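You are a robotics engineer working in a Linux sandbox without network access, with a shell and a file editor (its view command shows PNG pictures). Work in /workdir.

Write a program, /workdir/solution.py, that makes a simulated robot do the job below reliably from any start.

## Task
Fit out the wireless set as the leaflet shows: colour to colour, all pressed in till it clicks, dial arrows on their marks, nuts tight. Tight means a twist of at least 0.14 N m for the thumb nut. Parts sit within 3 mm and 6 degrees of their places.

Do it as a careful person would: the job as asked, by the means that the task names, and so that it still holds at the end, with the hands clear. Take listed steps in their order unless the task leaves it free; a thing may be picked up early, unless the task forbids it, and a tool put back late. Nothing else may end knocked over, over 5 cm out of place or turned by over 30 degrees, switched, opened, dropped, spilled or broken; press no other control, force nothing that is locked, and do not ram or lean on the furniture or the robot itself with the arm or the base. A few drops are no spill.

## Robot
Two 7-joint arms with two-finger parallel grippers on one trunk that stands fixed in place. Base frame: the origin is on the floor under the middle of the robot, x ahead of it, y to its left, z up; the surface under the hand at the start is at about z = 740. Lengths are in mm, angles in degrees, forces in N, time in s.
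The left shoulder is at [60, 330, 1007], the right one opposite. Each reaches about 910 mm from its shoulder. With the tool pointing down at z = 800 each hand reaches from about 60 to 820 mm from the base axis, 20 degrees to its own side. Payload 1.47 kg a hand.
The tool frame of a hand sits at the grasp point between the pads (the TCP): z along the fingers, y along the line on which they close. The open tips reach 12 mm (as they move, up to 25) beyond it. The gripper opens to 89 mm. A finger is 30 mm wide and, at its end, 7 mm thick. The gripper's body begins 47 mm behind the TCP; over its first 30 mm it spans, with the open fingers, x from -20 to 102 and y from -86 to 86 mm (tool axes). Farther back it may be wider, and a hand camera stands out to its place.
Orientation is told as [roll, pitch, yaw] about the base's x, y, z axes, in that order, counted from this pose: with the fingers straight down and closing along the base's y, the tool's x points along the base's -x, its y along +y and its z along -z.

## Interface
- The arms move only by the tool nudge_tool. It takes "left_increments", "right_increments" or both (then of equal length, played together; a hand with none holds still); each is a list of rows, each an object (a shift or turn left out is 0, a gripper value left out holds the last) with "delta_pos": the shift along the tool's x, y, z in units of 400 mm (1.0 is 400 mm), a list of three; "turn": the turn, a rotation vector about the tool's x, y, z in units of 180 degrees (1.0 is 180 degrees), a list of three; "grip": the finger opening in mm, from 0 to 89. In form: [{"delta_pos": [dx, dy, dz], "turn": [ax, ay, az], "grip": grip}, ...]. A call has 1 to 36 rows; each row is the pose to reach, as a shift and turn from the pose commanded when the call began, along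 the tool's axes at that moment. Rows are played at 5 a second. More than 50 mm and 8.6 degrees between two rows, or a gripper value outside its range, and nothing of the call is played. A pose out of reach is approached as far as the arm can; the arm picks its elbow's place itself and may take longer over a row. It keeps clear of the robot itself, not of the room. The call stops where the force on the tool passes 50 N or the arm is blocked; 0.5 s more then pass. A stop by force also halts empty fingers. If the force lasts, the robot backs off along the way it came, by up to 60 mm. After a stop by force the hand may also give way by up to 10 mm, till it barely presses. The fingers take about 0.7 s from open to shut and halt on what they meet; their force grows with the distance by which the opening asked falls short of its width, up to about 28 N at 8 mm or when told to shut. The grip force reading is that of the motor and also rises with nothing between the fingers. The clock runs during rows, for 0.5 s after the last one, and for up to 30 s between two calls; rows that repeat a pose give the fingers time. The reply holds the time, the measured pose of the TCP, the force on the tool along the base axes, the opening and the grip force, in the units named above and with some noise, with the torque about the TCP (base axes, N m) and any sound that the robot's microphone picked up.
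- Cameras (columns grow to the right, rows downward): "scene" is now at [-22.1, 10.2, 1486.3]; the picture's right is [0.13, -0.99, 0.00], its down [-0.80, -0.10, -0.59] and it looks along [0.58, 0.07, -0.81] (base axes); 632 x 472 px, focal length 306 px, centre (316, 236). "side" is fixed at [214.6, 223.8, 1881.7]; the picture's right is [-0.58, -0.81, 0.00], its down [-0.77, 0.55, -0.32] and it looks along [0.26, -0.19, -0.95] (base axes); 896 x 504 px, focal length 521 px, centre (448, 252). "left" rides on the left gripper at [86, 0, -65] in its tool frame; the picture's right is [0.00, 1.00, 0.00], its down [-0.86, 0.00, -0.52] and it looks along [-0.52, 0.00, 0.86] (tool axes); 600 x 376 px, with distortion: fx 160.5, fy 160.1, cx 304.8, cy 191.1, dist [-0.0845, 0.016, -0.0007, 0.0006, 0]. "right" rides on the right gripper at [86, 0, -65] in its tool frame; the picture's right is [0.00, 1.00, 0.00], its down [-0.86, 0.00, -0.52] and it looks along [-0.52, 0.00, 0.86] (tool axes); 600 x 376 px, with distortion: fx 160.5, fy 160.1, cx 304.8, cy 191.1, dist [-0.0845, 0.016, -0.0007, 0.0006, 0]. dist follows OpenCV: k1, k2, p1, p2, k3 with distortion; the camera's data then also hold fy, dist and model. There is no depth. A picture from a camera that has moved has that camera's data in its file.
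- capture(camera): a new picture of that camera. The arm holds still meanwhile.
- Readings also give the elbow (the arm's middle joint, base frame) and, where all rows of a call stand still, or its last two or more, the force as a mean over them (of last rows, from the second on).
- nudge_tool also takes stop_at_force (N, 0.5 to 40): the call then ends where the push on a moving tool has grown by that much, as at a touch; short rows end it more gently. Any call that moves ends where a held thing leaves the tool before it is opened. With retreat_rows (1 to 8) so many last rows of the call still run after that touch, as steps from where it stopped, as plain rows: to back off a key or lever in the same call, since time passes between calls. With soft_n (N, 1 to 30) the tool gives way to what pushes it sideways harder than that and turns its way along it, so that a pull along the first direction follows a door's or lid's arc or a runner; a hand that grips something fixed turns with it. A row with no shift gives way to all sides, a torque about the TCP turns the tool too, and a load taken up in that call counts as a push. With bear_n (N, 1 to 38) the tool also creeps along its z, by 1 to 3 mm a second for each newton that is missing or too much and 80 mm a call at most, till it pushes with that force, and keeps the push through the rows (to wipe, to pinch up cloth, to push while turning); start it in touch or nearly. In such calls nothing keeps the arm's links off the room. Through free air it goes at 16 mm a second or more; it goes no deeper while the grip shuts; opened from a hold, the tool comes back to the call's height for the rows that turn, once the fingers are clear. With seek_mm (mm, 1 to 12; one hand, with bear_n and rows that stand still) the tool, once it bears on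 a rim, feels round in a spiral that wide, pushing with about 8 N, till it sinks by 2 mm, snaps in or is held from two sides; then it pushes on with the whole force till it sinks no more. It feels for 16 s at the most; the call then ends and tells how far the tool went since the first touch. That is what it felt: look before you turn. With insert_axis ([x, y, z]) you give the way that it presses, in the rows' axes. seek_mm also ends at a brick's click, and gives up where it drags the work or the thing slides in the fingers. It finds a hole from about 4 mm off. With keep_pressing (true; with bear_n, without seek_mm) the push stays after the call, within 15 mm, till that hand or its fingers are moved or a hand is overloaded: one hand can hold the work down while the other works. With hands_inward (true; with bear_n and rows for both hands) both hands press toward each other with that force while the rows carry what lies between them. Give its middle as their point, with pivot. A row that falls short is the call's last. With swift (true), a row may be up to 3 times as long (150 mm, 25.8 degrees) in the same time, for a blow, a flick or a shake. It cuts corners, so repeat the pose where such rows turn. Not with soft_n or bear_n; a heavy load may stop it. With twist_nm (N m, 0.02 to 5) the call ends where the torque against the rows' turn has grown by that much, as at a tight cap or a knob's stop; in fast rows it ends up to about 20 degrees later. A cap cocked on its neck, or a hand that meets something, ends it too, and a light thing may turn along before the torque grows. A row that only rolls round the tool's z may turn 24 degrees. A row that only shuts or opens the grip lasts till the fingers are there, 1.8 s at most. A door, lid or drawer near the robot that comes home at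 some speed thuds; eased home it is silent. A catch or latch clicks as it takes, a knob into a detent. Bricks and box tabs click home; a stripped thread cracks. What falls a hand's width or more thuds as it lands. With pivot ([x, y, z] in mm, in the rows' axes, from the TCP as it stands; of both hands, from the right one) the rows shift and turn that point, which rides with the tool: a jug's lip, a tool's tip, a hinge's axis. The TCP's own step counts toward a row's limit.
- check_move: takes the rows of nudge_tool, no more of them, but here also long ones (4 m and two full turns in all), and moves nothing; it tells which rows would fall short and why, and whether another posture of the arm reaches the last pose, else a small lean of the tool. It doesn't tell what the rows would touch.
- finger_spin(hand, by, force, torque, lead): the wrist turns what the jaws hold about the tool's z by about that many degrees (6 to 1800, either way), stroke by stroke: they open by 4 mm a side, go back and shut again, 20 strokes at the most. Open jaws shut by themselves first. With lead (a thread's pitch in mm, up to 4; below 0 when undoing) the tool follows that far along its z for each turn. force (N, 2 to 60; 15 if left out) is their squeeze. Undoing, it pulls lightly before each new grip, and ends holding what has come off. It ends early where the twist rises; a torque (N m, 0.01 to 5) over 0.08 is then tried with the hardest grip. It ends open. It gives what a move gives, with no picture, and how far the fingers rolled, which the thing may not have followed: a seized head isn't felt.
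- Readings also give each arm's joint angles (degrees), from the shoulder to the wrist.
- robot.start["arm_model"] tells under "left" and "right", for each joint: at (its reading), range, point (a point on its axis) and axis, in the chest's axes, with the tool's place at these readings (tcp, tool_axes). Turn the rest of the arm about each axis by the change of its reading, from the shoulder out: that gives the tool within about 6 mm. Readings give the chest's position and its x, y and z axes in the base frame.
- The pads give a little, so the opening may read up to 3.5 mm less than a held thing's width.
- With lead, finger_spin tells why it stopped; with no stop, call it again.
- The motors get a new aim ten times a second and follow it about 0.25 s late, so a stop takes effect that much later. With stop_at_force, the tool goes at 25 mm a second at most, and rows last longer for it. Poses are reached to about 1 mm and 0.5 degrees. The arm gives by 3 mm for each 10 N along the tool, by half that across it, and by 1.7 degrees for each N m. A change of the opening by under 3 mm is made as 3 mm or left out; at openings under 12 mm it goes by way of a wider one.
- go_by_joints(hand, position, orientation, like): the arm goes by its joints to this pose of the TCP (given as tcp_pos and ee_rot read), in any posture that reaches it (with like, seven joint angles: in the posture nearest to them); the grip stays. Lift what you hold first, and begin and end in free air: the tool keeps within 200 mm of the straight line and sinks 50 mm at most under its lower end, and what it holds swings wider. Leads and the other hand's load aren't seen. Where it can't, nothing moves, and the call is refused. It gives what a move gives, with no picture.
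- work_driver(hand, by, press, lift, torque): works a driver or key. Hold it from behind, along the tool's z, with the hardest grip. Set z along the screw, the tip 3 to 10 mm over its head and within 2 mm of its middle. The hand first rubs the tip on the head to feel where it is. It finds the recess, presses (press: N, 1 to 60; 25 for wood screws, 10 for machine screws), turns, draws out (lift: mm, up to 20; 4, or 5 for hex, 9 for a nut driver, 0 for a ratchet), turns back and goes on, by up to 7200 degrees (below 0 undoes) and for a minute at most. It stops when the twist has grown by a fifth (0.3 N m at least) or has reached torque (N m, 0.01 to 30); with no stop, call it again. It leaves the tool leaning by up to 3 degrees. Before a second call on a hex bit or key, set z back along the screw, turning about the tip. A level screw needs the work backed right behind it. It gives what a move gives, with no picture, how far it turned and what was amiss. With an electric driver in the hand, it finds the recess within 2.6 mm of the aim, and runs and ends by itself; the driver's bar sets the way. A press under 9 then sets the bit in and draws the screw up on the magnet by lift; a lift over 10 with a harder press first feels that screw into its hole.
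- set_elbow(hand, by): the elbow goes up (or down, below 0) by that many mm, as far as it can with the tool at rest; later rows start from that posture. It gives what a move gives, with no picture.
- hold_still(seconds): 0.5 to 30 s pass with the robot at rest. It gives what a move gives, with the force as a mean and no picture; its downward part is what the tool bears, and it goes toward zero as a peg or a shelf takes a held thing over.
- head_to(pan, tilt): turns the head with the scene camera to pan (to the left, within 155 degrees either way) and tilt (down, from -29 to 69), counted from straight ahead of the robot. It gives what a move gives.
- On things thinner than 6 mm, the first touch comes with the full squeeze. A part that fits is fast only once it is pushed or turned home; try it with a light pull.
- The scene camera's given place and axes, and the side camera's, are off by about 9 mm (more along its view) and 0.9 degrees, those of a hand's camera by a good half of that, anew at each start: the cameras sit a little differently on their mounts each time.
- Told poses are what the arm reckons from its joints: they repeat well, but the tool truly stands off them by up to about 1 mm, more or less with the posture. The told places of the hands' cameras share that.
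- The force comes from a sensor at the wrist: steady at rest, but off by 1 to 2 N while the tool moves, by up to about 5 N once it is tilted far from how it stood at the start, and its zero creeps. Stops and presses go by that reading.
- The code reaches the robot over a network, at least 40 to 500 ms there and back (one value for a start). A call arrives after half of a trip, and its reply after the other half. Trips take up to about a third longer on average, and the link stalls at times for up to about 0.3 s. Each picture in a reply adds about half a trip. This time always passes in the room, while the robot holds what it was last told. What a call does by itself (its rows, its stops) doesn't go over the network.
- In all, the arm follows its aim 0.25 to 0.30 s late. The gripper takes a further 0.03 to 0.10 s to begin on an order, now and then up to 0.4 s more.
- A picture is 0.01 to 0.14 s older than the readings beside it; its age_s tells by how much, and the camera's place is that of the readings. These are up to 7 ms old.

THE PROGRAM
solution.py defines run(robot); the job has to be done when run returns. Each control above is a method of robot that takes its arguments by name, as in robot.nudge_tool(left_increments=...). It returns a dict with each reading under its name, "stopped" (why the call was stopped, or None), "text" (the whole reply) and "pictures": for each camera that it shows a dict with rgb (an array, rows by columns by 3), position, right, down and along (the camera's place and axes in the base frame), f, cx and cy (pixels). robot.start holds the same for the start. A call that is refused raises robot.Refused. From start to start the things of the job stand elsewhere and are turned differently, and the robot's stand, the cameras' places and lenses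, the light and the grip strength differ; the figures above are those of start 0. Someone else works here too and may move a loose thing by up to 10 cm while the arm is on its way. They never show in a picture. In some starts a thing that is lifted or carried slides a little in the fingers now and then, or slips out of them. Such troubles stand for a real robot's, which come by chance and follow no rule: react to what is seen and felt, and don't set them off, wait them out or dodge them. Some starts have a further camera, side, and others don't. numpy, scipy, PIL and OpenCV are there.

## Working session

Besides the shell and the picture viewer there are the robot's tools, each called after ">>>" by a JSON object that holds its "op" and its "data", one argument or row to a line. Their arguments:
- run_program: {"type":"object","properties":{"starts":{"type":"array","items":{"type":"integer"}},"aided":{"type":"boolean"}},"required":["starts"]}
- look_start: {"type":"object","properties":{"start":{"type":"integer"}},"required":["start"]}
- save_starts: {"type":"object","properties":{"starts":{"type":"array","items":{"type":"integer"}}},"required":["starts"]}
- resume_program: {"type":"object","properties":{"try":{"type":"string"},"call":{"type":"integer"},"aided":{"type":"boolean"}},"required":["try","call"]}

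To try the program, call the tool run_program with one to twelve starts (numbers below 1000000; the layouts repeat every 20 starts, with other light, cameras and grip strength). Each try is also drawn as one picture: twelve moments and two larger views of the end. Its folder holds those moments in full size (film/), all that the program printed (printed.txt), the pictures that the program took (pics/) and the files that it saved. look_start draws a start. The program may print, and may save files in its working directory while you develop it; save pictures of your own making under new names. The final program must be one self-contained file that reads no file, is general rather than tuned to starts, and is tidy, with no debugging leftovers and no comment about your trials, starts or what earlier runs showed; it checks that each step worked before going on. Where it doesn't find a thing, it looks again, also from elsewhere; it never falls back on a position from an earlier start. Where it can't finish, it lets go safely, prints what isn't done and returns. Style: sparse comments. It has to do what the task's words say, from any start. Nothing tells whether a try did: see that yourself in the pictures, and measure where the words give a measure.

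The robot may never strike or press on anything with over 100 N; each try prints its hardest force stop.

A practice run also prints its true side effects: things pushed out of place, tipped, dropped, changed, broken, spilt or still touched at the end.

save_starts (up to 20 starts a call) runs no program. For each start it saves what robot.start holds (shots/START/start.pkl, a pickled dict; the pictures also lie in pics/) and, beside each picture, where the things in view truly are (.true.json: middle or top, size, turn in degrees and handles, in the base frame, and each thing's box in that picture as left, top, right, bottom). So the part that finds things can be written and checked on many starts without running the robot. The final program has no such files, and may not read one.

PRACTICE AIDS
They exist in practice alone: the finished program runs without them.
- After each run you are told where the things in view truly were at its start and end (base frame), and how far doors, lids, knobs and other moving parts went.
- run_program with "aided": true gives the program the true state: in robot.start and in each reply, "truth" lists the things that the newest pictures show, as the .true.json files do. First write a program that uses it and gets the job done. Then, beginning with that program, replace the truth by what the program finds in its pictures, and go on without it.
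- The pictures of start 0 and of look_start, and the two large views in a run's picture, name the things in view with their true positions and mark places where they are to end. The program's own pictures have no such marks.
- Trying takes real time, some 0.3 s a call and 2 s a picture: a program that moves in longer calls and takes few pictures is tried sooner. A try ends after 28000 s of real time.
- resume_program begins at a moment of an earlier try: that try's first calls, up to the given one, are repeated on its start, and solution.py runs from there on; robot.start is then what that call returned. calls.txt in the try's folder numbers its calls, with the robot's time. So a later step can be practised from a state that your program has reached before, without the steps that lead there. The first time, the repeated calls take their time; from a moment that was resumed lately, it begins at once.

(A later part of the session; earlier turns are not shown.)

```bash
cd /workdir; cat > show.py <<'EOF'
import sys,pickle,cv2,numpy as np
# show.py out scale cols file[:x0,y0,x1,y1][:r] ...
out,sc,cols=sys.argv[1],float(sys.argv[2]),int(sys.argv[3])
ims=[]
for a in sys.argv[4:]:
    parts=a.split(':'); f=parts[0]
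    im=pickle.load(open(f,'rb'))['rgb'][...,::-1] if f.endswith('.pkl') else cv2.imread(f)
    for p in parts[1:]:
        if p=='r': im=im[::-1,::-1]
        elif p[0]=='g': im=(255*(im/255.)**float(p[1:])).astype(np.uint8)
        else:
            x0,y0,x1,y1=map(int,p.split(',')); im=im[y0:y1,x0:x1]
    ims.append(cv2.resize(np.ascontiguousarray(im),None,fx=sc,fy=sc,interpolation=cv2.INTER_CUBIC))
H=max(i.shape[0] for i in ims); W=max(i.shape[1] for i in ims)
ims=[cv2.copyMakeBorder(i,0,H-i.shape[0],0,W-i.shape[1],cv2.BORDER_CONSTANT) for i in ims]
while len(ims)%cols: ims.append(ims[0]*0)
cv2.imwrite(out,np.vstack([np.hstack(ims[r:r+cols]) for r in range(0,len(ims),cols)]))
EOF
R=runs/003_start0; python3 show.py v/a.png 1.4 2 $R/shot_leaf0.pkl:r $R/shot_leaf1.pkl:r $R/shot_leaf3.pkl:r $R/shot_leaf2.pkl:r $R/shot_leaf4.pkl:r $R/shot_leaf5.pkl:r; head -20 $R/printed.txt
```

```text
left -> [ 380  450 1080] [0. 0. 0.] | [380.8, 449.9, 1079.4] [-0.2, 0.0, 0.0] [0.6, -0.6, 0.4] 88.8 None [] 1.48
shot scene scene 0.54
right -> [ 834.3  -90.  1003. ] [  0.  -30.8   0. ] | [833.3, -89.7, 1003.8] [-0.1, -30.7, 0.1] [-0.2, 0.0, -0.1] 88.8 None [] 2.72
shot right leaf0 0.71
right -> [ 834.3 -300.  1003. ] [  0.  -30.8   0. ] | [836.1, -299.0, 1003.7] [-0.2, -30.9, 0.1] [0.6, -0.2, -0.3] 88.8 None [] 1.58
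shot right leaf1 0.64
right -> [ 799.2 -300.   926.4] [  0.  -30.8   0. ] | [798.6, -301.0, 926.3] [0.3, -30.7, -0.2] [0.2, 0.1, -0.8] 88.8 None [] 1.13
shot right leaf2 0.49
right -> [799.2 -90.  926.4] [  0.  -30.8   0. ] | [799.0, -88.7, 925.0] [-0.1, -30.7, 0.1] [-0.2, 0.4, -0.6] 88.8 None [] 1.14
shot right leaf3 0.51
right -> [763.7 -90.  881.4] [  0.  -13.8   0. ] | [764.1, -90.8, 881.5] [0.1, -13.7, -0.1] [-0.2, 0.0, -1.1] 88.8 None [] 0.88
shot right leaf4 0.6
right -> [ 763.7 -300.   881.4] [  0.  -13.8   0. ] | [764.2, -299.5, 881.6] [0.1, -13.8, -0.1] [0.0, -0.1, -0.1] 88.8 None [] 1.5
shot right leaf5 0.5
right -> [ 500 -200 1000] [0. 0. 0.] | [499.2, -200.7, 999.0] [-0.4, -0.2, 0.0] [-0.2, 0.0, -0.3] 88.8 None [] 1.67
right -> [547.8 -30.  874.8] [ 0.  31.2  0. ] | [547.6, -29.6, 876.2] [0.2, 31.2, 0.1] [0.3, -0.6, 0.7] 88.8 None [] 1.23
shot right case0 0.52
right -> [547.8  53.  954.8] [ 0.  31.2  0. ] | [546.6, 5.2, 907.8] [0.3, 31.4, 0.2] [0.3, -0.3, -0.1] 88.8 None [] 0.8
shot right case1 0.48
right -> [ 509.8 -280.   804.8] [ 0.  31.2  0. ] | [509.9, -280.0, 806.0] [0.0, 31.3, 0.1] [-0.2, -0.1, 0.0] 88.8 None [] 1.33
```

View /workdir/v/a.png

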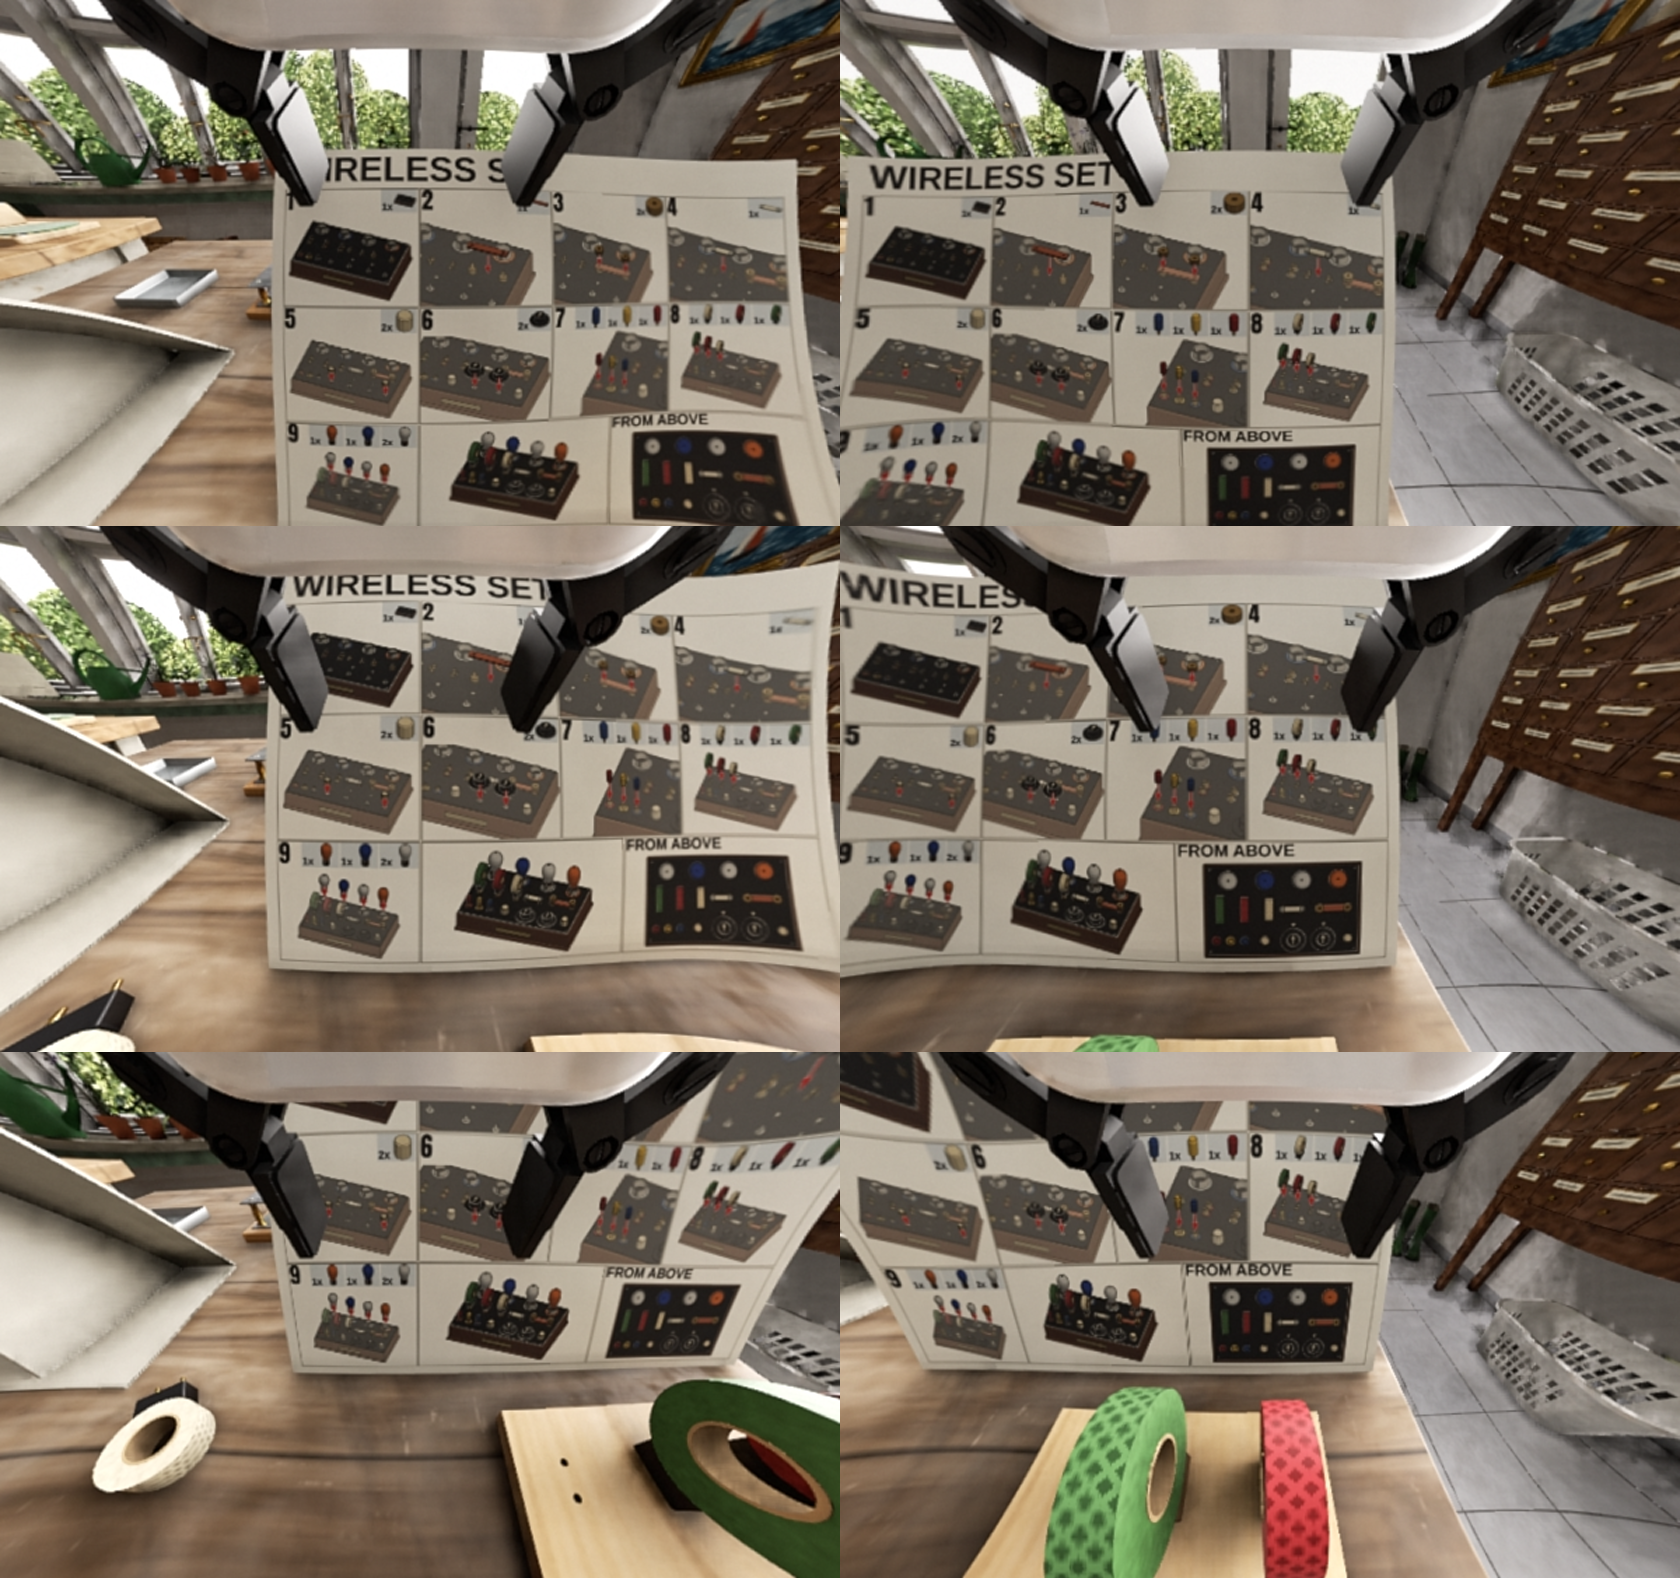

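```bash
cd /workdir; R=runs/003_start0; python3 show.py v/a.png 2.2 1 $R/shot_case0.pkl:100,20,560,300 $R/shot_case2.pkl:60,20,520,300;  python3 show.py v/b.png 2.6 2 $R/shot_tray0.pkl:130,100,430,280 $R/shot_tray2.pkl:150,120,450,300 $R/shot_v0.pkl:130,100,480,300 $R/shot_v1.pkl:130,100,480,300;  python3 show.py v/c.png 6 2 $R/shot_leaf2.pkl:200,60,350,150:r $R/shot_leaf3.pkl:150,60,400,150:r
```

```text
(no output)
```

View /workdir/v/a.png

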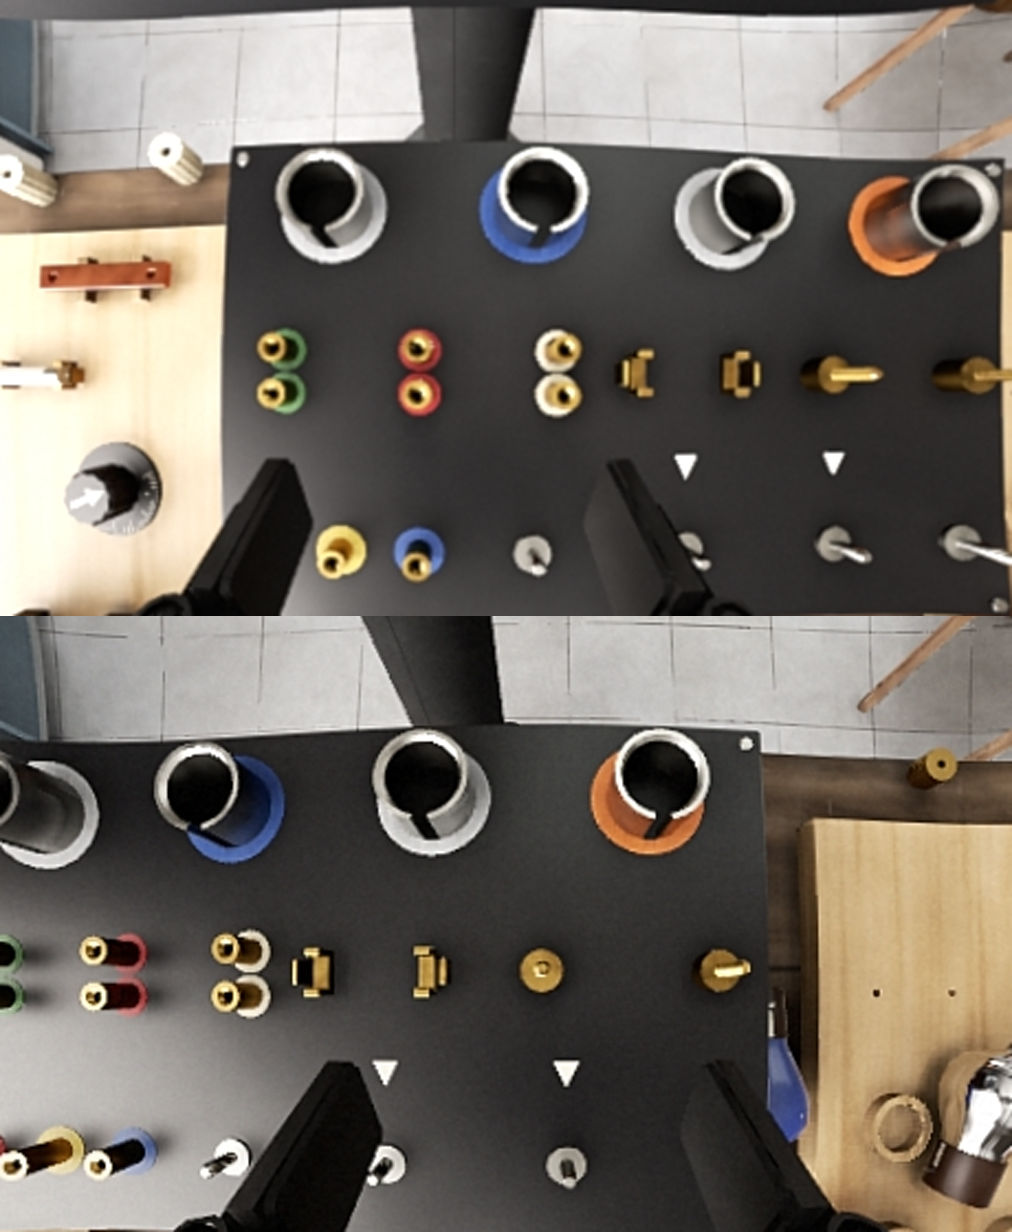

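View /workdir/v/b.png

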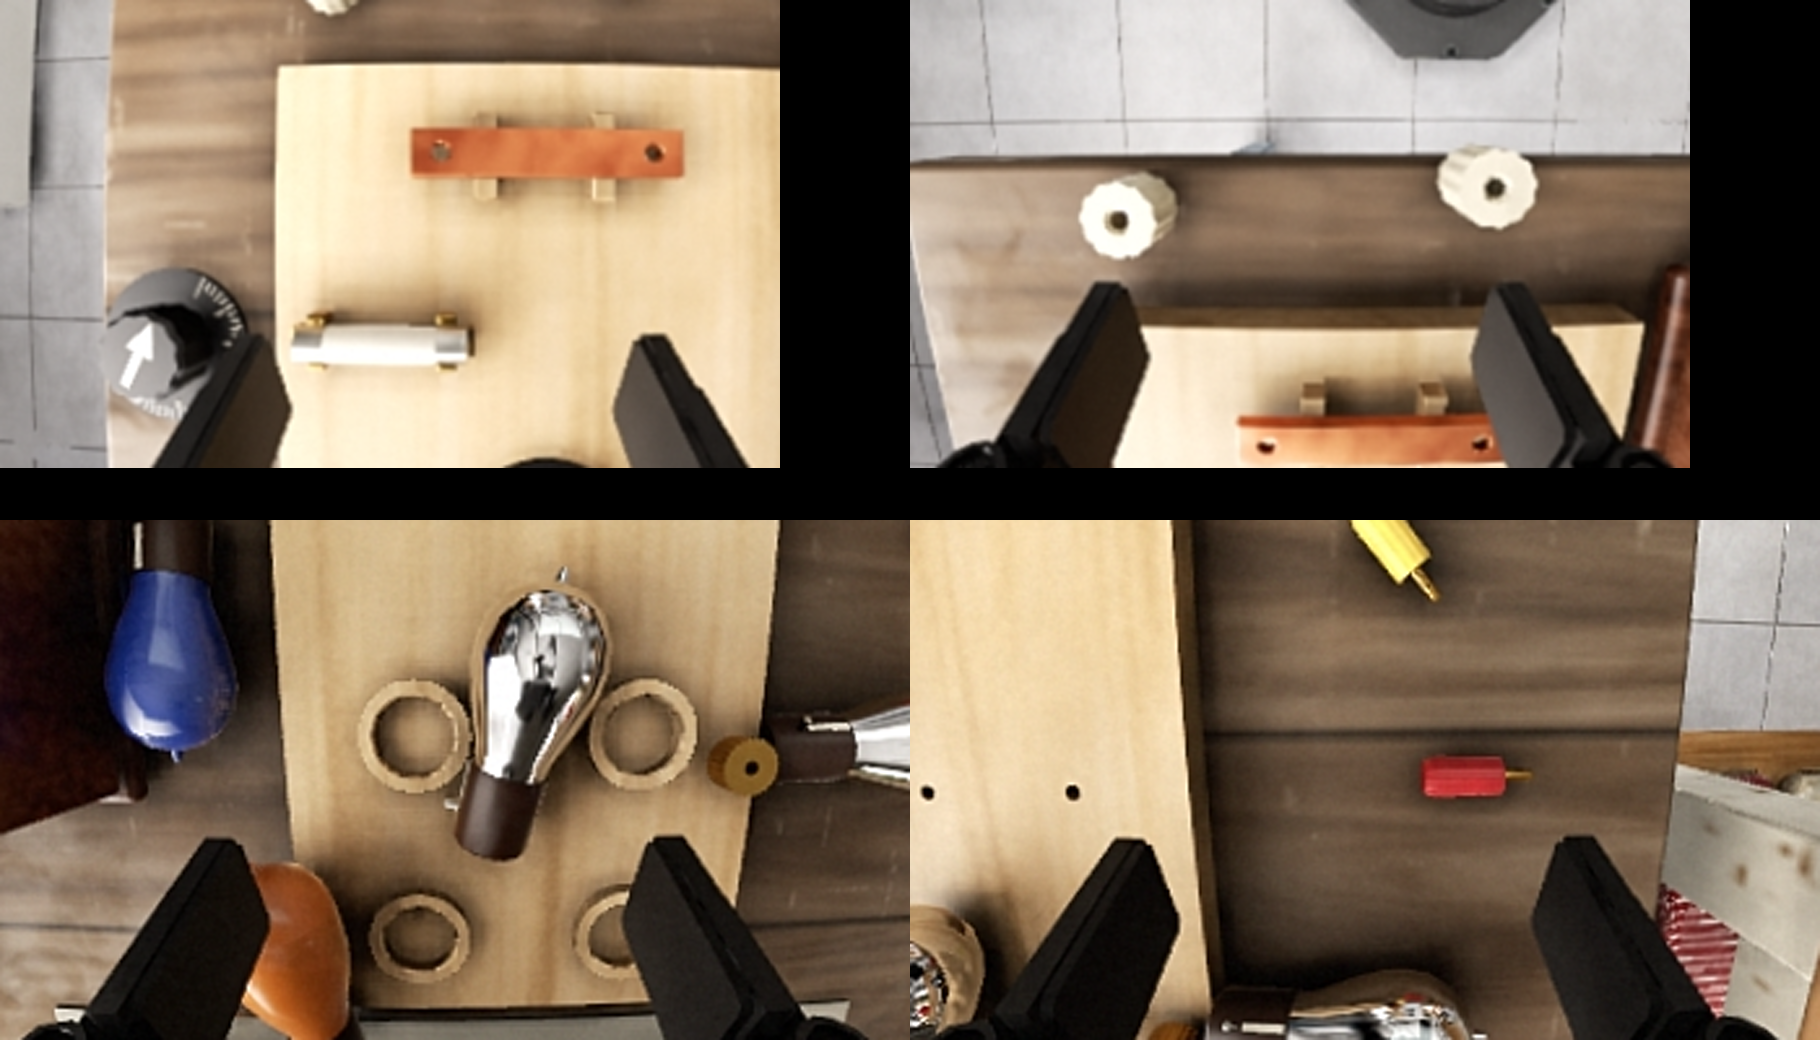

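```bash
mkdir -p /workdir/src /workdir/dev; cd /workdir
cat > src/a_geom.py <<'EOF'
"""Fit out the wireless set: link, nuts, cartridge, knobs, dials, plugs, coils, valves."""
import itertools
from dataclasses import dataclass, field

import cv2
import numpy as np
from scipy import ndimage
from scipy.optimize import least_squares
from scipy.spatial.transform import Rotation

X, Y, Z = np.eye(3)
HANDS = ("left", "right")
TOOL_DOWN = np.diag([-1.0, 1.0, -1.0])


# ---------------------------------------------------------------- geometry

def unit(v):
    v = np.asarray(v, float)
    return v / np.maximum(np.linalg.norm(v, axis=-1, keepdims=True), 1e-12)


def dot(a, b):
    return np.sum(np.multiply(a, b), axis=-1)


def wrap(degrees, period=360.0):
    return (degrees + period / 2) % period - period / 2


def spin(axis, degrees):
    """Rotation matrices about unit axes; both arguments broadcast."""
    axis, angle = np.asarray(axis, float), np.radians(degrees)[..., None, None]
    cross = np.cross(np.eye(3), axis[..., None, :])
    return np.eye(3) + np.sin(angle) * cross + (1 - np.cos(angle)) * (cross @ cross)


def turned(rot, v):
    return np.einsum("...ij,...j->...i", rot, v)


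def angle_about(axis, a, b):
    return np.degrees(np.arctan2(dot(axis, np.cross(a, b)), dot(a, b) - dot(axis, a) * dot(axis, b)))


def angle_between(a, b):
    return np.degrees(np.arccos(np.clip(dot(unit(a), unit(b)), -1, 1)))


def align(a, b):
    """The least rotation that takes direction a to direction b."""
    return spin(unit(np.cross(a, b) + 1e-9 * X), angle_between(a, b))


def pose(rot=None, pos=(0, 0, 0)):
    rot, pos = np.eye(3) if rot is None else np.asarray(rot), np.asarray(pos, float)
    out = np.zeros(np.broadcast_shapes(rot.shape[:-2], pos.shape[:-1]) + (4, 4))
    out[..., :3, :3], out[..., :3, 3], out[..., 3, 3] = rot, pos, 1
    return out


def inverse(frame):
    back = np.swapaxes(frame[..., :3, :3], -1, -2)
    return pose(back, -turned(back, frame[..., :3, 3]))


def carry(frame, points):
    return np.asarray(points) @ np.swapaxes(frame[..., :3, :3], -1, -2) + frame[..., None, :3, 3]


def shifted(frame, shift):
    return pose(frame[..., :3, :3], frame[..., :3, 3] + shift)


def twist(six):
    """A pose from a shift (mm) and a rotation vector (degrees)."""
    return pose(Rotation.from_rotvec(six[3:], degrees=True).as_matrix(), six[:3])


def untwist(frame):
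    return np.r_[frame[:3, 3], Rotation.from_matrix(frame[:3, :3]).as_rotvec(degrees=True)]


def between(a, b, share):
    return a @ twist(untwist(inverse(a) @ b) * share)


def from_angles(angles):
    return Rotation.from_euler("xyz", angles, degrees=True).as_matrix() @ TOOL_DOWN


def to_angles(rot):
    m = rot @ TOOL_DOWN
    yaw = np.degrees(np.arctan2(m[1, 0], m[0, 0]))
    m = spin(Z, -yaw) @ m
    return [float(np.degrees(np.arctan2(-m[1, 2], m[1, 1]))), float(np.degrees(np.arctan2(-m[2, 0], m[0, 0]))), float(yaw)]

EOF
cat > src/b_kin.py <<'EOF'

# ---------------------------------------------------------------- arm kinematics

class Kinematics:
    """Forward and closed-form inverse kinematics of a 7-joint arm with a ball shoulder."""

    def __init__(self, model, chest):
        points, axes, frame = [], [], chest
        for point, axis, at in zip(model["point"], unit(model["axis"]), model["at"]):
            points.append(carry(frame, [point])[0])
            axes.append(frame[:3, :3] @ axis)
            frame = frame @ self.hinge(np.array(point), axis, -at)
        self.points, self.axes = np.array(points), np.array(axes)
        self.tool = frame @ pose(Rotation.from_matrix(np.array(model["tool_axes"]).T).as_matrix(), model["tcp"])
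        self.low, self.high = np.array(model["range"], float).T
        self.shoulder = self.points[0]

    @staticmethod
    def hinge(point, axis, degrees):
        rot = spin(axis, degrees)
        return pose(rot, point - rot @ point)

    def forward(self, q):
        """Tool poses and the seven joints' places for joint angles q[..., 7]."""
        q, frame, places = np.asarray(q, float), np.eye(4), []
        for k in range(7):
            frame = frame @ self.hinge(self.points[k], self.axes[k], q[..., k])
            places.append(turned(frame[..., :3, :3], self.points[k]) + frame[..., :3, 3])
        return frame @ self.tool, np.stack(places, axis=-2)

    def postures(self, tools, step=10.0):
        """All postures for tool poses [n, 4, 4], the last joint sampled: pose index, angles, slack in reach."""
        w, p = self.axes, self.points
        rolls = np.arange(self.low[6] + 5, self.high[6] - 4, step)
        rest = (tools @ inverse(self.tool))[:, None] @ self.hinge(p[6], w[6], -rolls)
        reach = turned(rest[..., :3, :3], p[4]) + rest[..., :3, 3] - self.shoulder
        upper, fore = self.shoulder - p[3], p[4] - p[3]
        a, b, span = np.linalg.norm(upper), np.linalg.norm(fore), np.linalg.norm(reach, axis=-1)
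        index, k = np.nonzero((span < a + b - 1) & (span > 150))
        rest, reach, span, q7 = rest[index, k, :3, :3], reach[index, k], span[index, k], rolls[k]
        q4 = angle_about(w[3], fore, upper) + np.degrees(np.arccos((a * a + b * b - span ** 2) / (2 * a * b)))
        bend, line, axis6 = spin(w[3], q4), unit(reach), rest @ w[5]
        base = align(bend @ fore - upper, line)
        axis5 = turned(base, bend @ w[4])
        along = dot(axis5, line) * dot(axis6, line)
        c, s = dot(axis5, axis6) - along, dot(np.cross(line, axis5), axis6)
        ratio = -along / np.maximum(np.hypot(c, s), 1e-9)
        found = []
        for side, lean in itertools.product((1, -1), (1, -1)):
            ball = spin(line, np.degrees(np.arctan2(s, c) + side * np.arccos(np.clip(ratio, -1, 1)))) @ base
            q2 = lean * angle_between(ball @ w[2], w[2])
            tip = spin(w[1], q2)
            q1 = angle_about(w[0], tip @ w[2], ball @ w[2])
            q3 = angle_about(w[2], w[1], turned(np.swapaxes(spin(w[0], q1) @ tip, 1, 2), ball @ w[1]))
            wrist = np.swapaxes(ball @ bend, 1, 2) @ rest
            q5 = angle_about(w[4], w[5], wrist @ w[5])
            q6 = angle_about(w[5], w[4], turned(spin(w[4], -q5), wrist @ w[4]))
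            q = wrap(np.c_[q1, q2, q3, q4, q5, q6, q7] - (self.low + self.high) / 2) + (self.low + self.high) / 2
            good = (np.abs(ratio) <= 1) & (self.margin(q) > 0)
            found.append((index[good], q[good], (a + b - span)[good]))
        return [np.concatenate(column) for column in zip(*found)]

    def margin(self, q):
        return np.min(np.minimum(q - self.low, self.high - q), axis=-1)

EOF
cat > dev/t_kin.py <<'EOF'
import pickle,time
exec(open('src/a_geom.py').read()+open('src/b_kin.py').read())
np.set_printoptions(precision=2,suppress=True,linewidth=150)
d=pickle.load(open('shots/0/start.pkl','rb'))
for h in HANDS:
    K=Kinematics(d['arm_model'][h],pose(np.array(d['chest axes']).T,d['chest position']))
    print(K.points,K.axes,K.tool,sep='\n')
    T,pl=K.forward(d[h+'_joint angles']); print(T[:3,3],to_angles(T[:3,:3]),pl[3])
    t=time.time(); i,q,s=K.postures(np.array([T]*300)); print(time.time()-t,len(i))
    T2,_=K.forward(q); print(np.abs(T2-T).max(axis=0)); 
    q=q[i==0]; print(q[np.argsort(np.abs(q-d[h+'_joint angles']).sum(1))[:2]],d[h+'_joint angles'])
EOF
python3 dev/t_kin.py
```

```text
[[  59.77  330.02 1007.1 ]
 [  59.77  330.02 1007.1 ]
 [  59.73  330.   1300.09]
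 [ 112.2   330.07 1300.12]
 [  34.63  330.02 1642.72]
 [  34.63  330.02 1642.72]
 [ -41.31  330.   1739.74]]
[[ 0.  0. -1.]
 [-0.  1.  0.]
 [ 0. -0. -1.]
 [-0.  1. -0.]
 [ 0. -0. -1.]
 [-0.  1. -0.]
 [ 0. -0. -1.]]
[[  -1.      0.     -0.    -41.35]
 [  -0.     -1.      0.    329.97]
 [  -0.      0.      1.   1889.54]
 [   0.      0.      0.      1.  ]]
[ 385.24   69.06 1089.21] [-0.07116173711877458, -0.028084806377626257, 0.04809036130135926] [  49.72  331.64 1304.6 ]
0.07813167572021484 0Traceback (most recent call last):
  File "/workdir/dev/t_kin.py", line 10, in <module>
    T2,_=K.forward(q); print(np.abs(T2-T).max(axis=0));
                             ~~~~~~~~~~~~~~~~^^^^^^^^
    return umr_maximum(a, axis, None, out, keepdims, initial, where)
ValueError: zero-size array to reduction operation maximum which has no identity
```

```bash
cd /workdir; python3 - <<'EOF'
s=open('src/b_kin.py').read()
s=s.replace("""        q4 = angle_about(w[3], fore, upper) + np.degrees(np.arccos((a * a + b * b - span ** 2) / (2 * a * b)))
""","""        middle, folded = (self.low + self.high) / 2, angle_about(w[3], fore, upper)
        q4 = folded + np.sign(wrap(middle[3] - folded)) * np.degrees(np.arccos((a * a + b * b - span ** 2) / (2 * a * b)))
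""").replace("q7] - (self.low + self.high) / 2) + (self.low + self.high) / 2","q7] - middle) + middle")
open('src/b_kin.py','w').write(s)
EOF
python3 dev/t_kin.py
```

```text
[[  59.77  330.02 1007.1 ]
 [  59.77  330.02 1007.1 ]
 [  59.73  330.   1300.09]
 [ 112.2   330.07 1300.12]
 [  34.63  330.02 1642.72]
 [  34.63  330.02 1642.72]
 [ -41.31  330.   1739.74]]
[[ 0.  0. -1.]
 [-0.  1.  0.]
 [ 0. -0. -1.]
 [-0.  1. -0.]
 [ 0. -0. -1.]
 [-0.  1. -0.]
 [ 0. -0. -1.]]
[[  -1.      0.     -0.    -41.35]
 [  -0.     -1.      0.    329.97]
 [  -0.      0.      1.   1889.54]
 [   0.      0.      0.      1.  ]]
[ 385.24   69.06 1089.21] [-0.07116173711877458, -0.028084806377626257, 0.04809036130135926] [  49.72  331.64 1304.6 ]
0.08176469802856445 10200
[[0.   0.   0.   0.08]
 [0.   0.   0.   0.07]
 [0.   0.   0.   0.08]
 [0.   0.   0.   0.  ]]
[[  46.36  -11.95   -6.72  109.5    -1.36   82.31 -140.  ]
 [  -6.35  -15.79   38.56  109.3     9.89   83.21 -150.  ]] [33.5, -11.9, 4.6, 109.5, 1.0, 82.3, -142.1]
[[  60.03 -329.98 1007.1 ]
 [  60.03 -329.98 1007.1 ]
 [  60.05 -330.01 1300.08]
 [ 112.52 -329.99 1300.12]
 [  35.04 -330.05 1642.63]
 [  35.04 -330.05 1642.63]
 [ -40.93 -330.06 1739.6 ]]
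[[ 0.  0.  1.]
 [-0.  1.  0.]
 [ 0.  0.  1.]
 [-0.  1.  0.]
 [-0. -0.  1.]
 [-0.  1.  0.]
 [-0.  0.  1.]]
[[  -1.      0.     -0.    -40.92]
 [  -0.     -1.      0.   -330.05]
 [  -0.      0.      1.   1889.4 ]
 [   0.      0.      0.      1.  ]]
[ 379.26 -265.03 1071.87] [0.10514345802233409, -0.059972940156978786, -0.00030993686543691194] [  40.82 -511.78 1242.04]
0.06958270072937012 16800
[[0.   0.   0.   0.07]
 [0.   0.   0.   0.07]
 [0.   0.   0.   0.05]
 [0.   0.   0.   0.  ]]
[[  71.53  -44.19  -40.19  125.81  -26.69   90.59 -140.  ]
 [  86.23  -54.15  -45.29  124.48  -35.54   97.85 -130.  ]] [73.1, -45.1, -40.9, 125.7, -27.6, 91.2, -139.0]
```

```bash
cd /workdir; cat > dev/exlib.py <<'EOF'

import pickle, time
np.set_printoptions(precision=2,suppress=True,linewidth=170)
CAM=pose(np.array([[0,1,0],[-.8551,0,-.5184],[-.5184,0,.8551]]).T,[86,0,-65])
LOG=open('log.txt','w')
def log(*a): print(*a,file=LOG,flush=True)
class B:
    def __init__(s,robot):
        s.r=robot; s.last=robot.start; d=robot.start; s.n=0
        m=d.get('arm_model') or pickle.load(open('/workdir/shots/0/start.pkl','rb'))['arm_model']
        s.K={h:Kinematics(m[h],pose(np.array(d['chest axes']).T,d['chest position'])) for h in HANDS}
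    def T(s,h): return pose(from_angles(s.last[h+'_ee_rot']),s.last[h+'_tcp_pos'])
    def q(s,h): return np.array(s.last[h+'_joint angles'])
    def call(s,name,h,**kw):
        t=time.time()
        try: r=getattr(s.r,name)(**kw)
        except s.r.Refused as e:
            log('REFUSED',name,e); return None
        s.last=r
        extra=[l for l in r['text'].split('\n') if not l.startswith(('left_','right_','time','chest','head pan')) and 'joints allow' not in l]
        log(' ',name,h,'t=%.1f'%r['time'],r[h+'_tcp_pos'],r[h+'_ee_rot'],'F',r[h+'_contact_force'],'M',r[h+'_wrist_torque'],'g',r[h+'_grip_width'],r[h+'_grasp_force'],'|',r['stopped'],extra,'%.1fs'%(time.time()-t))
        return r
    def best(s,h,Ts):
        Ts=np.array(Ts).reshape(-1,4,4); K=s.K[h]
        i,q,sl=K.postures(Ts,4.0)
        if not len(i): return None,None
        _,pl=K.forward(q)
        c=-pl[:,3,2]/50+np.sum((np.maximum(0,25-np.minimum(q-K.low,K.high-q))/10)**2,1)+np.abs(q-s.q(h)).sum(1)/200+(np.maximum(0,20-sl)/8)**2+(pl[:,4,2]<900)*50
        k=np.argmin(c); return Ts[i[k]],q[k]
    def joints(s,h,T,q=None):
        if q is None: T,q=s.best(h,T)
        if q is None: log('no IK'); return None
        r=s.call('go_by_joints',h,hand=h,position=list(map(float,T[:3,3])),orientation=to_angles(T[:3,:3]),like=list(map(float,q)))
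        log('    want',T[:3,3],np.array(to_angles(T[:3,:3])),q,'got',s.q(h))
        return r
    def rows(s,h,T,grip=None,step=45,ang=8,hold=0):
        d=untwist(inverse(s.T(h))@T)
        n=int(max(1,np.ceil(np.linalg.norm(d[:3])/step),np.ceil(np.linalg.norm(d[3:])/ang)))
        n=min(n,36-hold)
        rows=[dict(delta_pos=list(map(float,d[:3]*k/n/400)),turn=list(map(float,d[3:]*k/n/180))) for k in list(range(1,n+1))+[n]*hold]
        if grip is not None:
            for r in rows: r['grip']=float(grip)
        return rows
    def move(s,h,T,grip=None,step=45,ang=8,hold=0,**kw):
        r=s.call('nudge_tool',h,**{h+'_increments':s.rows(h,T,grip,step,ang,hold)},**kw)
        log('    err',untwist(inverse(T)@s.T(h)),kw or '')
        return r
    def grip(s,h,w,n=1): return s.call('nudge_tool',h,**{h+'_increments':[dict(grip=float(w))]*n})
    def still(s,h,n=3,**kw): return s.call('nudge_tool',h,**{h+'_increments':[dict(delta_pos=[0,0,0])]*n},**kw)
    def shot(s,c,name=None):
        r=s.r.capture(camera=c)
        p=dict(r['pictures'][c]); p['cam']=c; p['truth']=r.get('truth')
        p['last']={k:v for k,v in s.last.items() if k not in('pictures','truth')}
        pickle.dump(p,open(f'shot_{s.n:03d}_{name or c}.pkl','wb')); s.n+=1
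        return p
    def up(s,h,z=1000):
        T=s.T(h)
        if T[2,3]<z-5: s.move(h,shifted(T,[0,0,z-T[2,3]]))
    def via(s,h,T,z=960,**kw):
        s.up(h,z)
        Th=shifted(T,[0,0,max(0,z-T[2,3])])
        if s.joints(h,Th) is None: return None
        return s.move(h,T,**kw)
    def view(s,h,target,dist,yaw,down,name,direct=False):
        R=from_angles([0,down-58.77,yaw]); T=pose(R,np.array(target,float)-R@CAM[:3,2]*dist-R@CAM[:3,3])
        if direct: r=s.move(h,T,hold=4)
        else: r=s.via(h,T,hold=4)
        if r: return s.shot(h,name)
EOF
cat > dev/ex2.py <<'EOF'
def run(robot):
    b=B(robot)
    b.move('left',pose(TOOL_DOWN,[330,480,1080]))
    b.move('right',pose(TOOL_DOWN,[330,-420,1080]))
    for h,tg,yaws in (('right',[495,-40,812],(0,60,110,180,-90)),('left',[495,150,812],(0,-60,-110,180,90))):
        for yaw in yaws:
            b.view(h,tg,175,yaw,85,'case')
            b.view(h,tg,165,yaw,55,'case',True)
            if yaw in (0,110,-110): b.view(h,np.add(tg,[0,0,25]),175,yaw,30,'case',True)
        if h=='right':
            b.view(h,[470,-280,765],135,10,40,'link')
            b.view(h,[470,-280,765],135,90,40,'link')
            b.view(h,[361,-260,755],135,10,30,'knob')
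            b.view(h,[545,-330,760],150,60,35,'dial')
            b.view(h,[578,-248,770],140,0,85,'dial')
            b.view(h,[714,98,750],160,30,55,'coil')
            b.view(h,[680,-280,800],165,70,35,'coil')
        else:
            b.view(h,[365,408,747],135,0,28,'nut')
            b.view(h,[470,585,747],135,20,85,'plug')
            b.view(h,[470,585,747],135,20,40,'plug')
            b.view(h,[594,405,775],150,20,88,'valve')
            b.view(h,[594,405,775],150,20,40,'valve')
            b.view(h,[600,540,760],150,20,88,'valve')
            b.view(h,[714,98,750],160,-20,65,'coil')
        b.up(h,1050); b.joints(h,pose(TOOL_DOWN,[330,480 if h=='left' else -420,1080]))
EOF
cat src/a_geom.py src/b_kin.py dev/exlib.py dev/ex2.py > solution.py
```

```text
(no output)
```

>>> {"op": "run_program", "data": {
  "starts": [0]
}}

```text
start 0: the program ran to its end; ended at 201 s after 113 calls; force stops 0; side effects: none; picture: runs/004_start0/film.png
truly, at the start (base frame, mm): wireless case middle [508.0, 53.0, 792.0], turned 90.0 degrees; copper link middle [440.0, -250.0, 766.0], turned -90.0 degrees; thumb nut middle [365.0, 408.0, 747.0], turned 150.0 degrees; thumb nut middle [611.0, 492.0, 763.0], turned -133.0 degrees; resistor cartridge middle [504.0, -305.0, 766.0], turned -90.0 degrees; small knob middle [356.0, -215.0, 751.0], turned -126.0 degrees; small knob middle [366.0, -330.0, 751.0], turned 70.0 degrees; tuning dial middle [578.0, -248.0, 767.0], turned 24.0 degrees; tuning dial middle [511.0, -394.0, 751.0], turned 64.0 degrees; red plug middle [512.0, 601.0, 747.0], turned 6.0 degrees; yellow plug middle [439.0, 574.0, 747.0], turned 122.0 degrees; blue plug middle [552.0, 255.0, 747.0], turned -94.0 degrees; green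 coil middle [680.0, -250.0, 792.0], turned -90.0 degrees; red coil middle [680.0, -312.0, 788.0], turned -90.0 degrees; cream coil middle [714.0, 98.0, 749.0], turned 29.0 degrees; silver valve middle [594.0, 405.0, 775.0], turned -72.0 degrees
truly, at the end (base frame, mm): wireless case middle [508.0, 53.0, 792.0], turned 90.0 degrees; copper link middle [440.0, -250.0, 766.0], turned -90.0 degrees; thumb nut middle [365.0, 408.0, 747.0], turned 150.0 degrees; thumb nut middle [611.0, 492.0, 763.0], turned -133.0 degrees; resistor cartridge middle [504.0, -305.0, 766.0], turned -90.0 degrees; small knob middle [356.0, -215.0, 751.0], turned -126.0 degrees; small knob middle [366.0, -330.0, 751.0], turned 70.0 degrees; tuning dial middle [578.0, -248.0, 767.0], turned 24.0 degrees; tuning dial middle [511.0, -394.0, 751.0], turned 64.0 degrees; red plug middle [512.0, 601.0, 747.0], turned 6.0 degrees; yellow plug middle [439.0, 574.0, 747.0], turned 122.0 degrees; blue plug middle [552.0, 255.0, 747.0], turned -94.0 degrees; green coil middle [680.0, -250.0, 792.0], turned -90.0 degrees; red coil middle [680.0, -312.0, 788.0], turned -90.0 degrees; cream coil middle [714.0, 98.0, 749.0], turned 29.0 degrees; silver valve middle [594.0, 405.0, 775.0], turned -72.0 degrees
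```

```bash
cd /workdir; R=$(ls -d runs/* | tail -1); echo $R; head -40 $R/log.txt | cut -c1-230; grep -c . $R/log.txt; grep -E "REFUSED|no IK" $R/log.txt; ls $R/*.pkl | wc -l
```

```text
runs/004_start0
  nudge_tool left t=3.5 [330.5, 479.3, 1080.8] [0.0, 0.0, 0.1] F [-0.2, 0.0, 0.2] M [-0.01, -0.03, -0.01] g 88.8 0.1 | None [] 3.6s
    err [-0.5 -0.7 -0.8  0.   0.  -0.1] 
  nudge_tool right t=5.0 [329.4, -420.9, 1079.9] [0.2, -0.1, 0.0] F [-0.1, -0.2, -0.6] M [0.03, -0.01, 0.0] g 88.8 0.1 | None [] 1.6s
    err [ 0.6 -0.9  0.1 -0.2 -0.1 -0. ] 
  go_by_joints right t=7.9 [527.7, -39.5, 959.3] [-0.1, 26.2, 0.0] F [0.4, 0.0, 0.0] M [0.0, 0.05, 0.05] g 88.8 0.1 | None [] 3.2s
    want [528.18 -40.   960.  ] [-0.   26.23  0.  ] [  19.6    39.39   11.42   62.36    5.66  101.73 -150.  ] got [  18.9   39.5   12.9   62.4    4.8  101.7 -149.5]
  nudge_tool right t=9.8 [528.4, -40.6, 890.6] [-0.1, 26.1, -0.1] F [0.0, 0.0, 0.2] M [0.0, 0.01, 0.05] g 88.8 0.1 | None [] 2.2s
    err [ 0.06 -0.6  -0.63  0.06 -0.13  0.09] 
  nudge_tool right t=12.2 [490.9, -39.4, 888.0] [0.2, -3.4, 0.0] F [-0.2, 0.1, -0.4] M [-0.01, -0.04, -0.01] g 88.8 0.1 | None [] 2.4s
    err [-0.44  0.6  -0.01 -0.2   0.37  0.  ] 
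  nudge_tool right t=14.8 [449.5, -40.7, 909.0] [0.0, -29.0, -0.1] F [0.4, 0.0, -0.1] M [0.0, 0.0, -0.05] g 88.8 0.1 | None [] 2.4s
    err [ 0.51 -0.7  -0.37  0.05 -0.23  0.09] 
  nudge_tool right t=16.1 [449.3, -40.4, 959.8] [0.0, -29.0, 0.0] F [0.1, -0.4, -0.2] M [0.07, -0.04, -0.01] g 88.8 0.0 | None [] 1.3s
    err [ 0.27  0.3   0.08 -0.05 -0.   -0.09] 
  go_by_joints right t=22.2 [512.0, -11.3, 960.2] [0.0, 26.3, 60.1] F [0.4, 0.2, 0.1] M [0.01, 0.03, 0.03] g 88.8 0.1 | None [] 6.2s
    want [511.59 -11.27 960.  ] [ 0.   26.23 60.  ] [ 48.41  42.37 -16.2   57.89  -0.34 104.77 154.  ] got [ 48.7  42.6 -16.9  57.6   0.  105.  153.7]
  nudge_tool right t=24.0 [511.2, -11.6, 889.8] [0.1, 26.3, 60.2] F [0.4, -0.2, -0.1] M [0.05, 0.05, 0.02] g 88.8 0.0 | None [] 2.1s
    err [ 0.34  0.17  0.4  -0.01  0.07 -0.18] 
  nudge_tool right t=26.6 [492.3, -43.5, 887.9] [0.0, -3.9, 59.8] F [0.2, -0.1, -0.1] M [0.01, 0.03, -0.01] g 88.8 0.1 | None [] 2.4s
    err [-0.15  0.59  0.07  0.01 -0.13  0.2 ] 
  nudge_tool right t=27.9 [492.1, -44.0, 960.3] [0.0, -4.0, 59.8] F [-0.1, -0.3, 0.0] M [0.04, -0.01, 0.0] g 88.8 0.0 | None [] 1.3s
    err [ 0.51 -0.08 -0.34  0.   -0.1   0.  ] 
  go_by_joints right t=29.3 [483.6, -9.3, 960.4] [0.0, 26.1, 110.2] F [-0.7, -0.1, -0.3] M [0.01, -0.13, 0.04] g 88.8 0.0 | None [] 1.8s
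    want [483.65  -8.82 960.  ] [ -0.    26.23 110.  ] [ 53.95  21.17  -8.27  92.04 -20.79  79.74 122.  ] got [ 55.6  21.  -10.4  92.4 -20.1  79.4 121.3]
  nudge_tool right t=31.2 [483.8, -8.6, 889.8] [0.2, 26.2, 110.0] F [0.2, -0.2, -0.2] M [0.05, -0.01, 0.0] g 88.8 0.1 | None [] 1.9s
    err [-0.24 -0.21  0.12 -0.2  -0.03 -0.  ] 
  nudge_tool right t=33.7 [496.5, -44.3, 887.8] [-0.1, -3.8, 110.0] F [0.1, 0.0, -0.3] M [0.0, 0.02, 0.01] g 88.8 0.0 | None [] 2.5s
    err [ 0.02  0.06  0.16  0.1  -0.03  0.  ] 
  nudge_tool right t=36.2 [509.8, -82.0, 909.1] [-0.1, -28.3, 110.0] F [0.0, -0.2, -0.4] M [0.03, 0.04, 0.0] g 88.8 0.1 | None [] 2.3s
    err [-0.39  0.46  0.01  0.1   0.47 -0.  ] 
  nudge_tool right t=37.5 [510.2, -82.2, 960.0] [-0.2, -28.7, 110.0] F [0.1, -0.4, 0.1] M [0.0, 0.04, 0.01] g 88.8 0.1 | None [] 1.2s
    err [ 0.29 -0.31 -0.15  0.1  -0.4   0.  ] 
  go_by_joints right t=39.6 [461.5, -40.0, 960.3] [0.1, 26.1, -179.8] F [0.5, 0.0, -0.4] M [0.0, 0.03, -0.03] g 88.8 0.1 | None [] 2.1s
    want [461.82 -40.   960.  ] [  0.    26.23 180.  ] [ 47.69  -6.29  -6.88 132.21 -29.76  37.34  62.  ] got [ 44.4  -6.3  -3.6 132.2 -28.9  37.3  61.1]
  nudge_tool right t=41.5 [462.1, -40.2, 889.2] [-0.2, 26.2, 180.0] F [0.1, 0.1, -0.2] M [0.0, -0.01, -0.05] g 88.8 0.1 | None [] 2.2s
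    err [-0.11  0.2   0.85  0.2  -0.03  0.  ] 
  nudge_tool right t=44.0 [499.7, -39.6, 888.0] [0.1, -3.8, 179.8] F [0.4, 0.0, -0.2] M [0.0, 0.07, 0.01] g 88.8 0.0 | None [] 2.3s
    err [ 0.16 -0.4  -0.05 -0.09 -0.03  0.2 ] 
  nudge_tool right t=45.3 [499.4, -40.6, 960.0] [0.2, -3.8, 179.8] F [0.6, -0.3, -0.3] M [0.05, 0.09, 0.0] g 88.8 0.0 | None [] 1.2s
    err [-0.3   1.    0.02 -0.1   0.   -0.  ] 
162
no IK
no IK
no IK
no IK
34
```

```bash
cd /workdir; R=runs/004_start0; ls $R/*.pkl | xargs -n1 basename | tr '\n' ' '; python3 show.py v/a.png 2.2 2 $R/shot_002_case.pkl:100,110,520,300:r $R/shot_007_case.pkl:100,110,520,300:r  $R/shot_018_case.pkl:100,110,520,300:r $R/shot_023_case.pkl:100,110,520,300:r 
```

```text
shot_000_case.pkl shot_001_case.pkl shot_002_case.pkl shot_003_case.pkl shot_004_case.pkl shot_005_case.pkl shot_006_case.pkl shot_007_case.pkl shot_008_case.pkl shot_009_case.pkl shot_010_case.pkl shot_011_case.pkl shot_012_link.pkl shot_013_link.pkl shot_014_knob.pkl shot_015_dial.pkl shot_016_dial.pkl shot_017_coil.pkl shot_018_case.pkl shot_019_case.pkl shot_020_case.pkl shot_021_case.pkl shot_022_case.pkl shot_023_case.pkl shot_024_case.pkl shot_025_case.pkl shot_026_case.pkl shot_027_case.pkl shot_028_case.pkl shot_029_case.pkl shot_030_nut.pkl shot_031_plug.pkl shot_032_plug.pkl shot_033_valve.pkl 
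```

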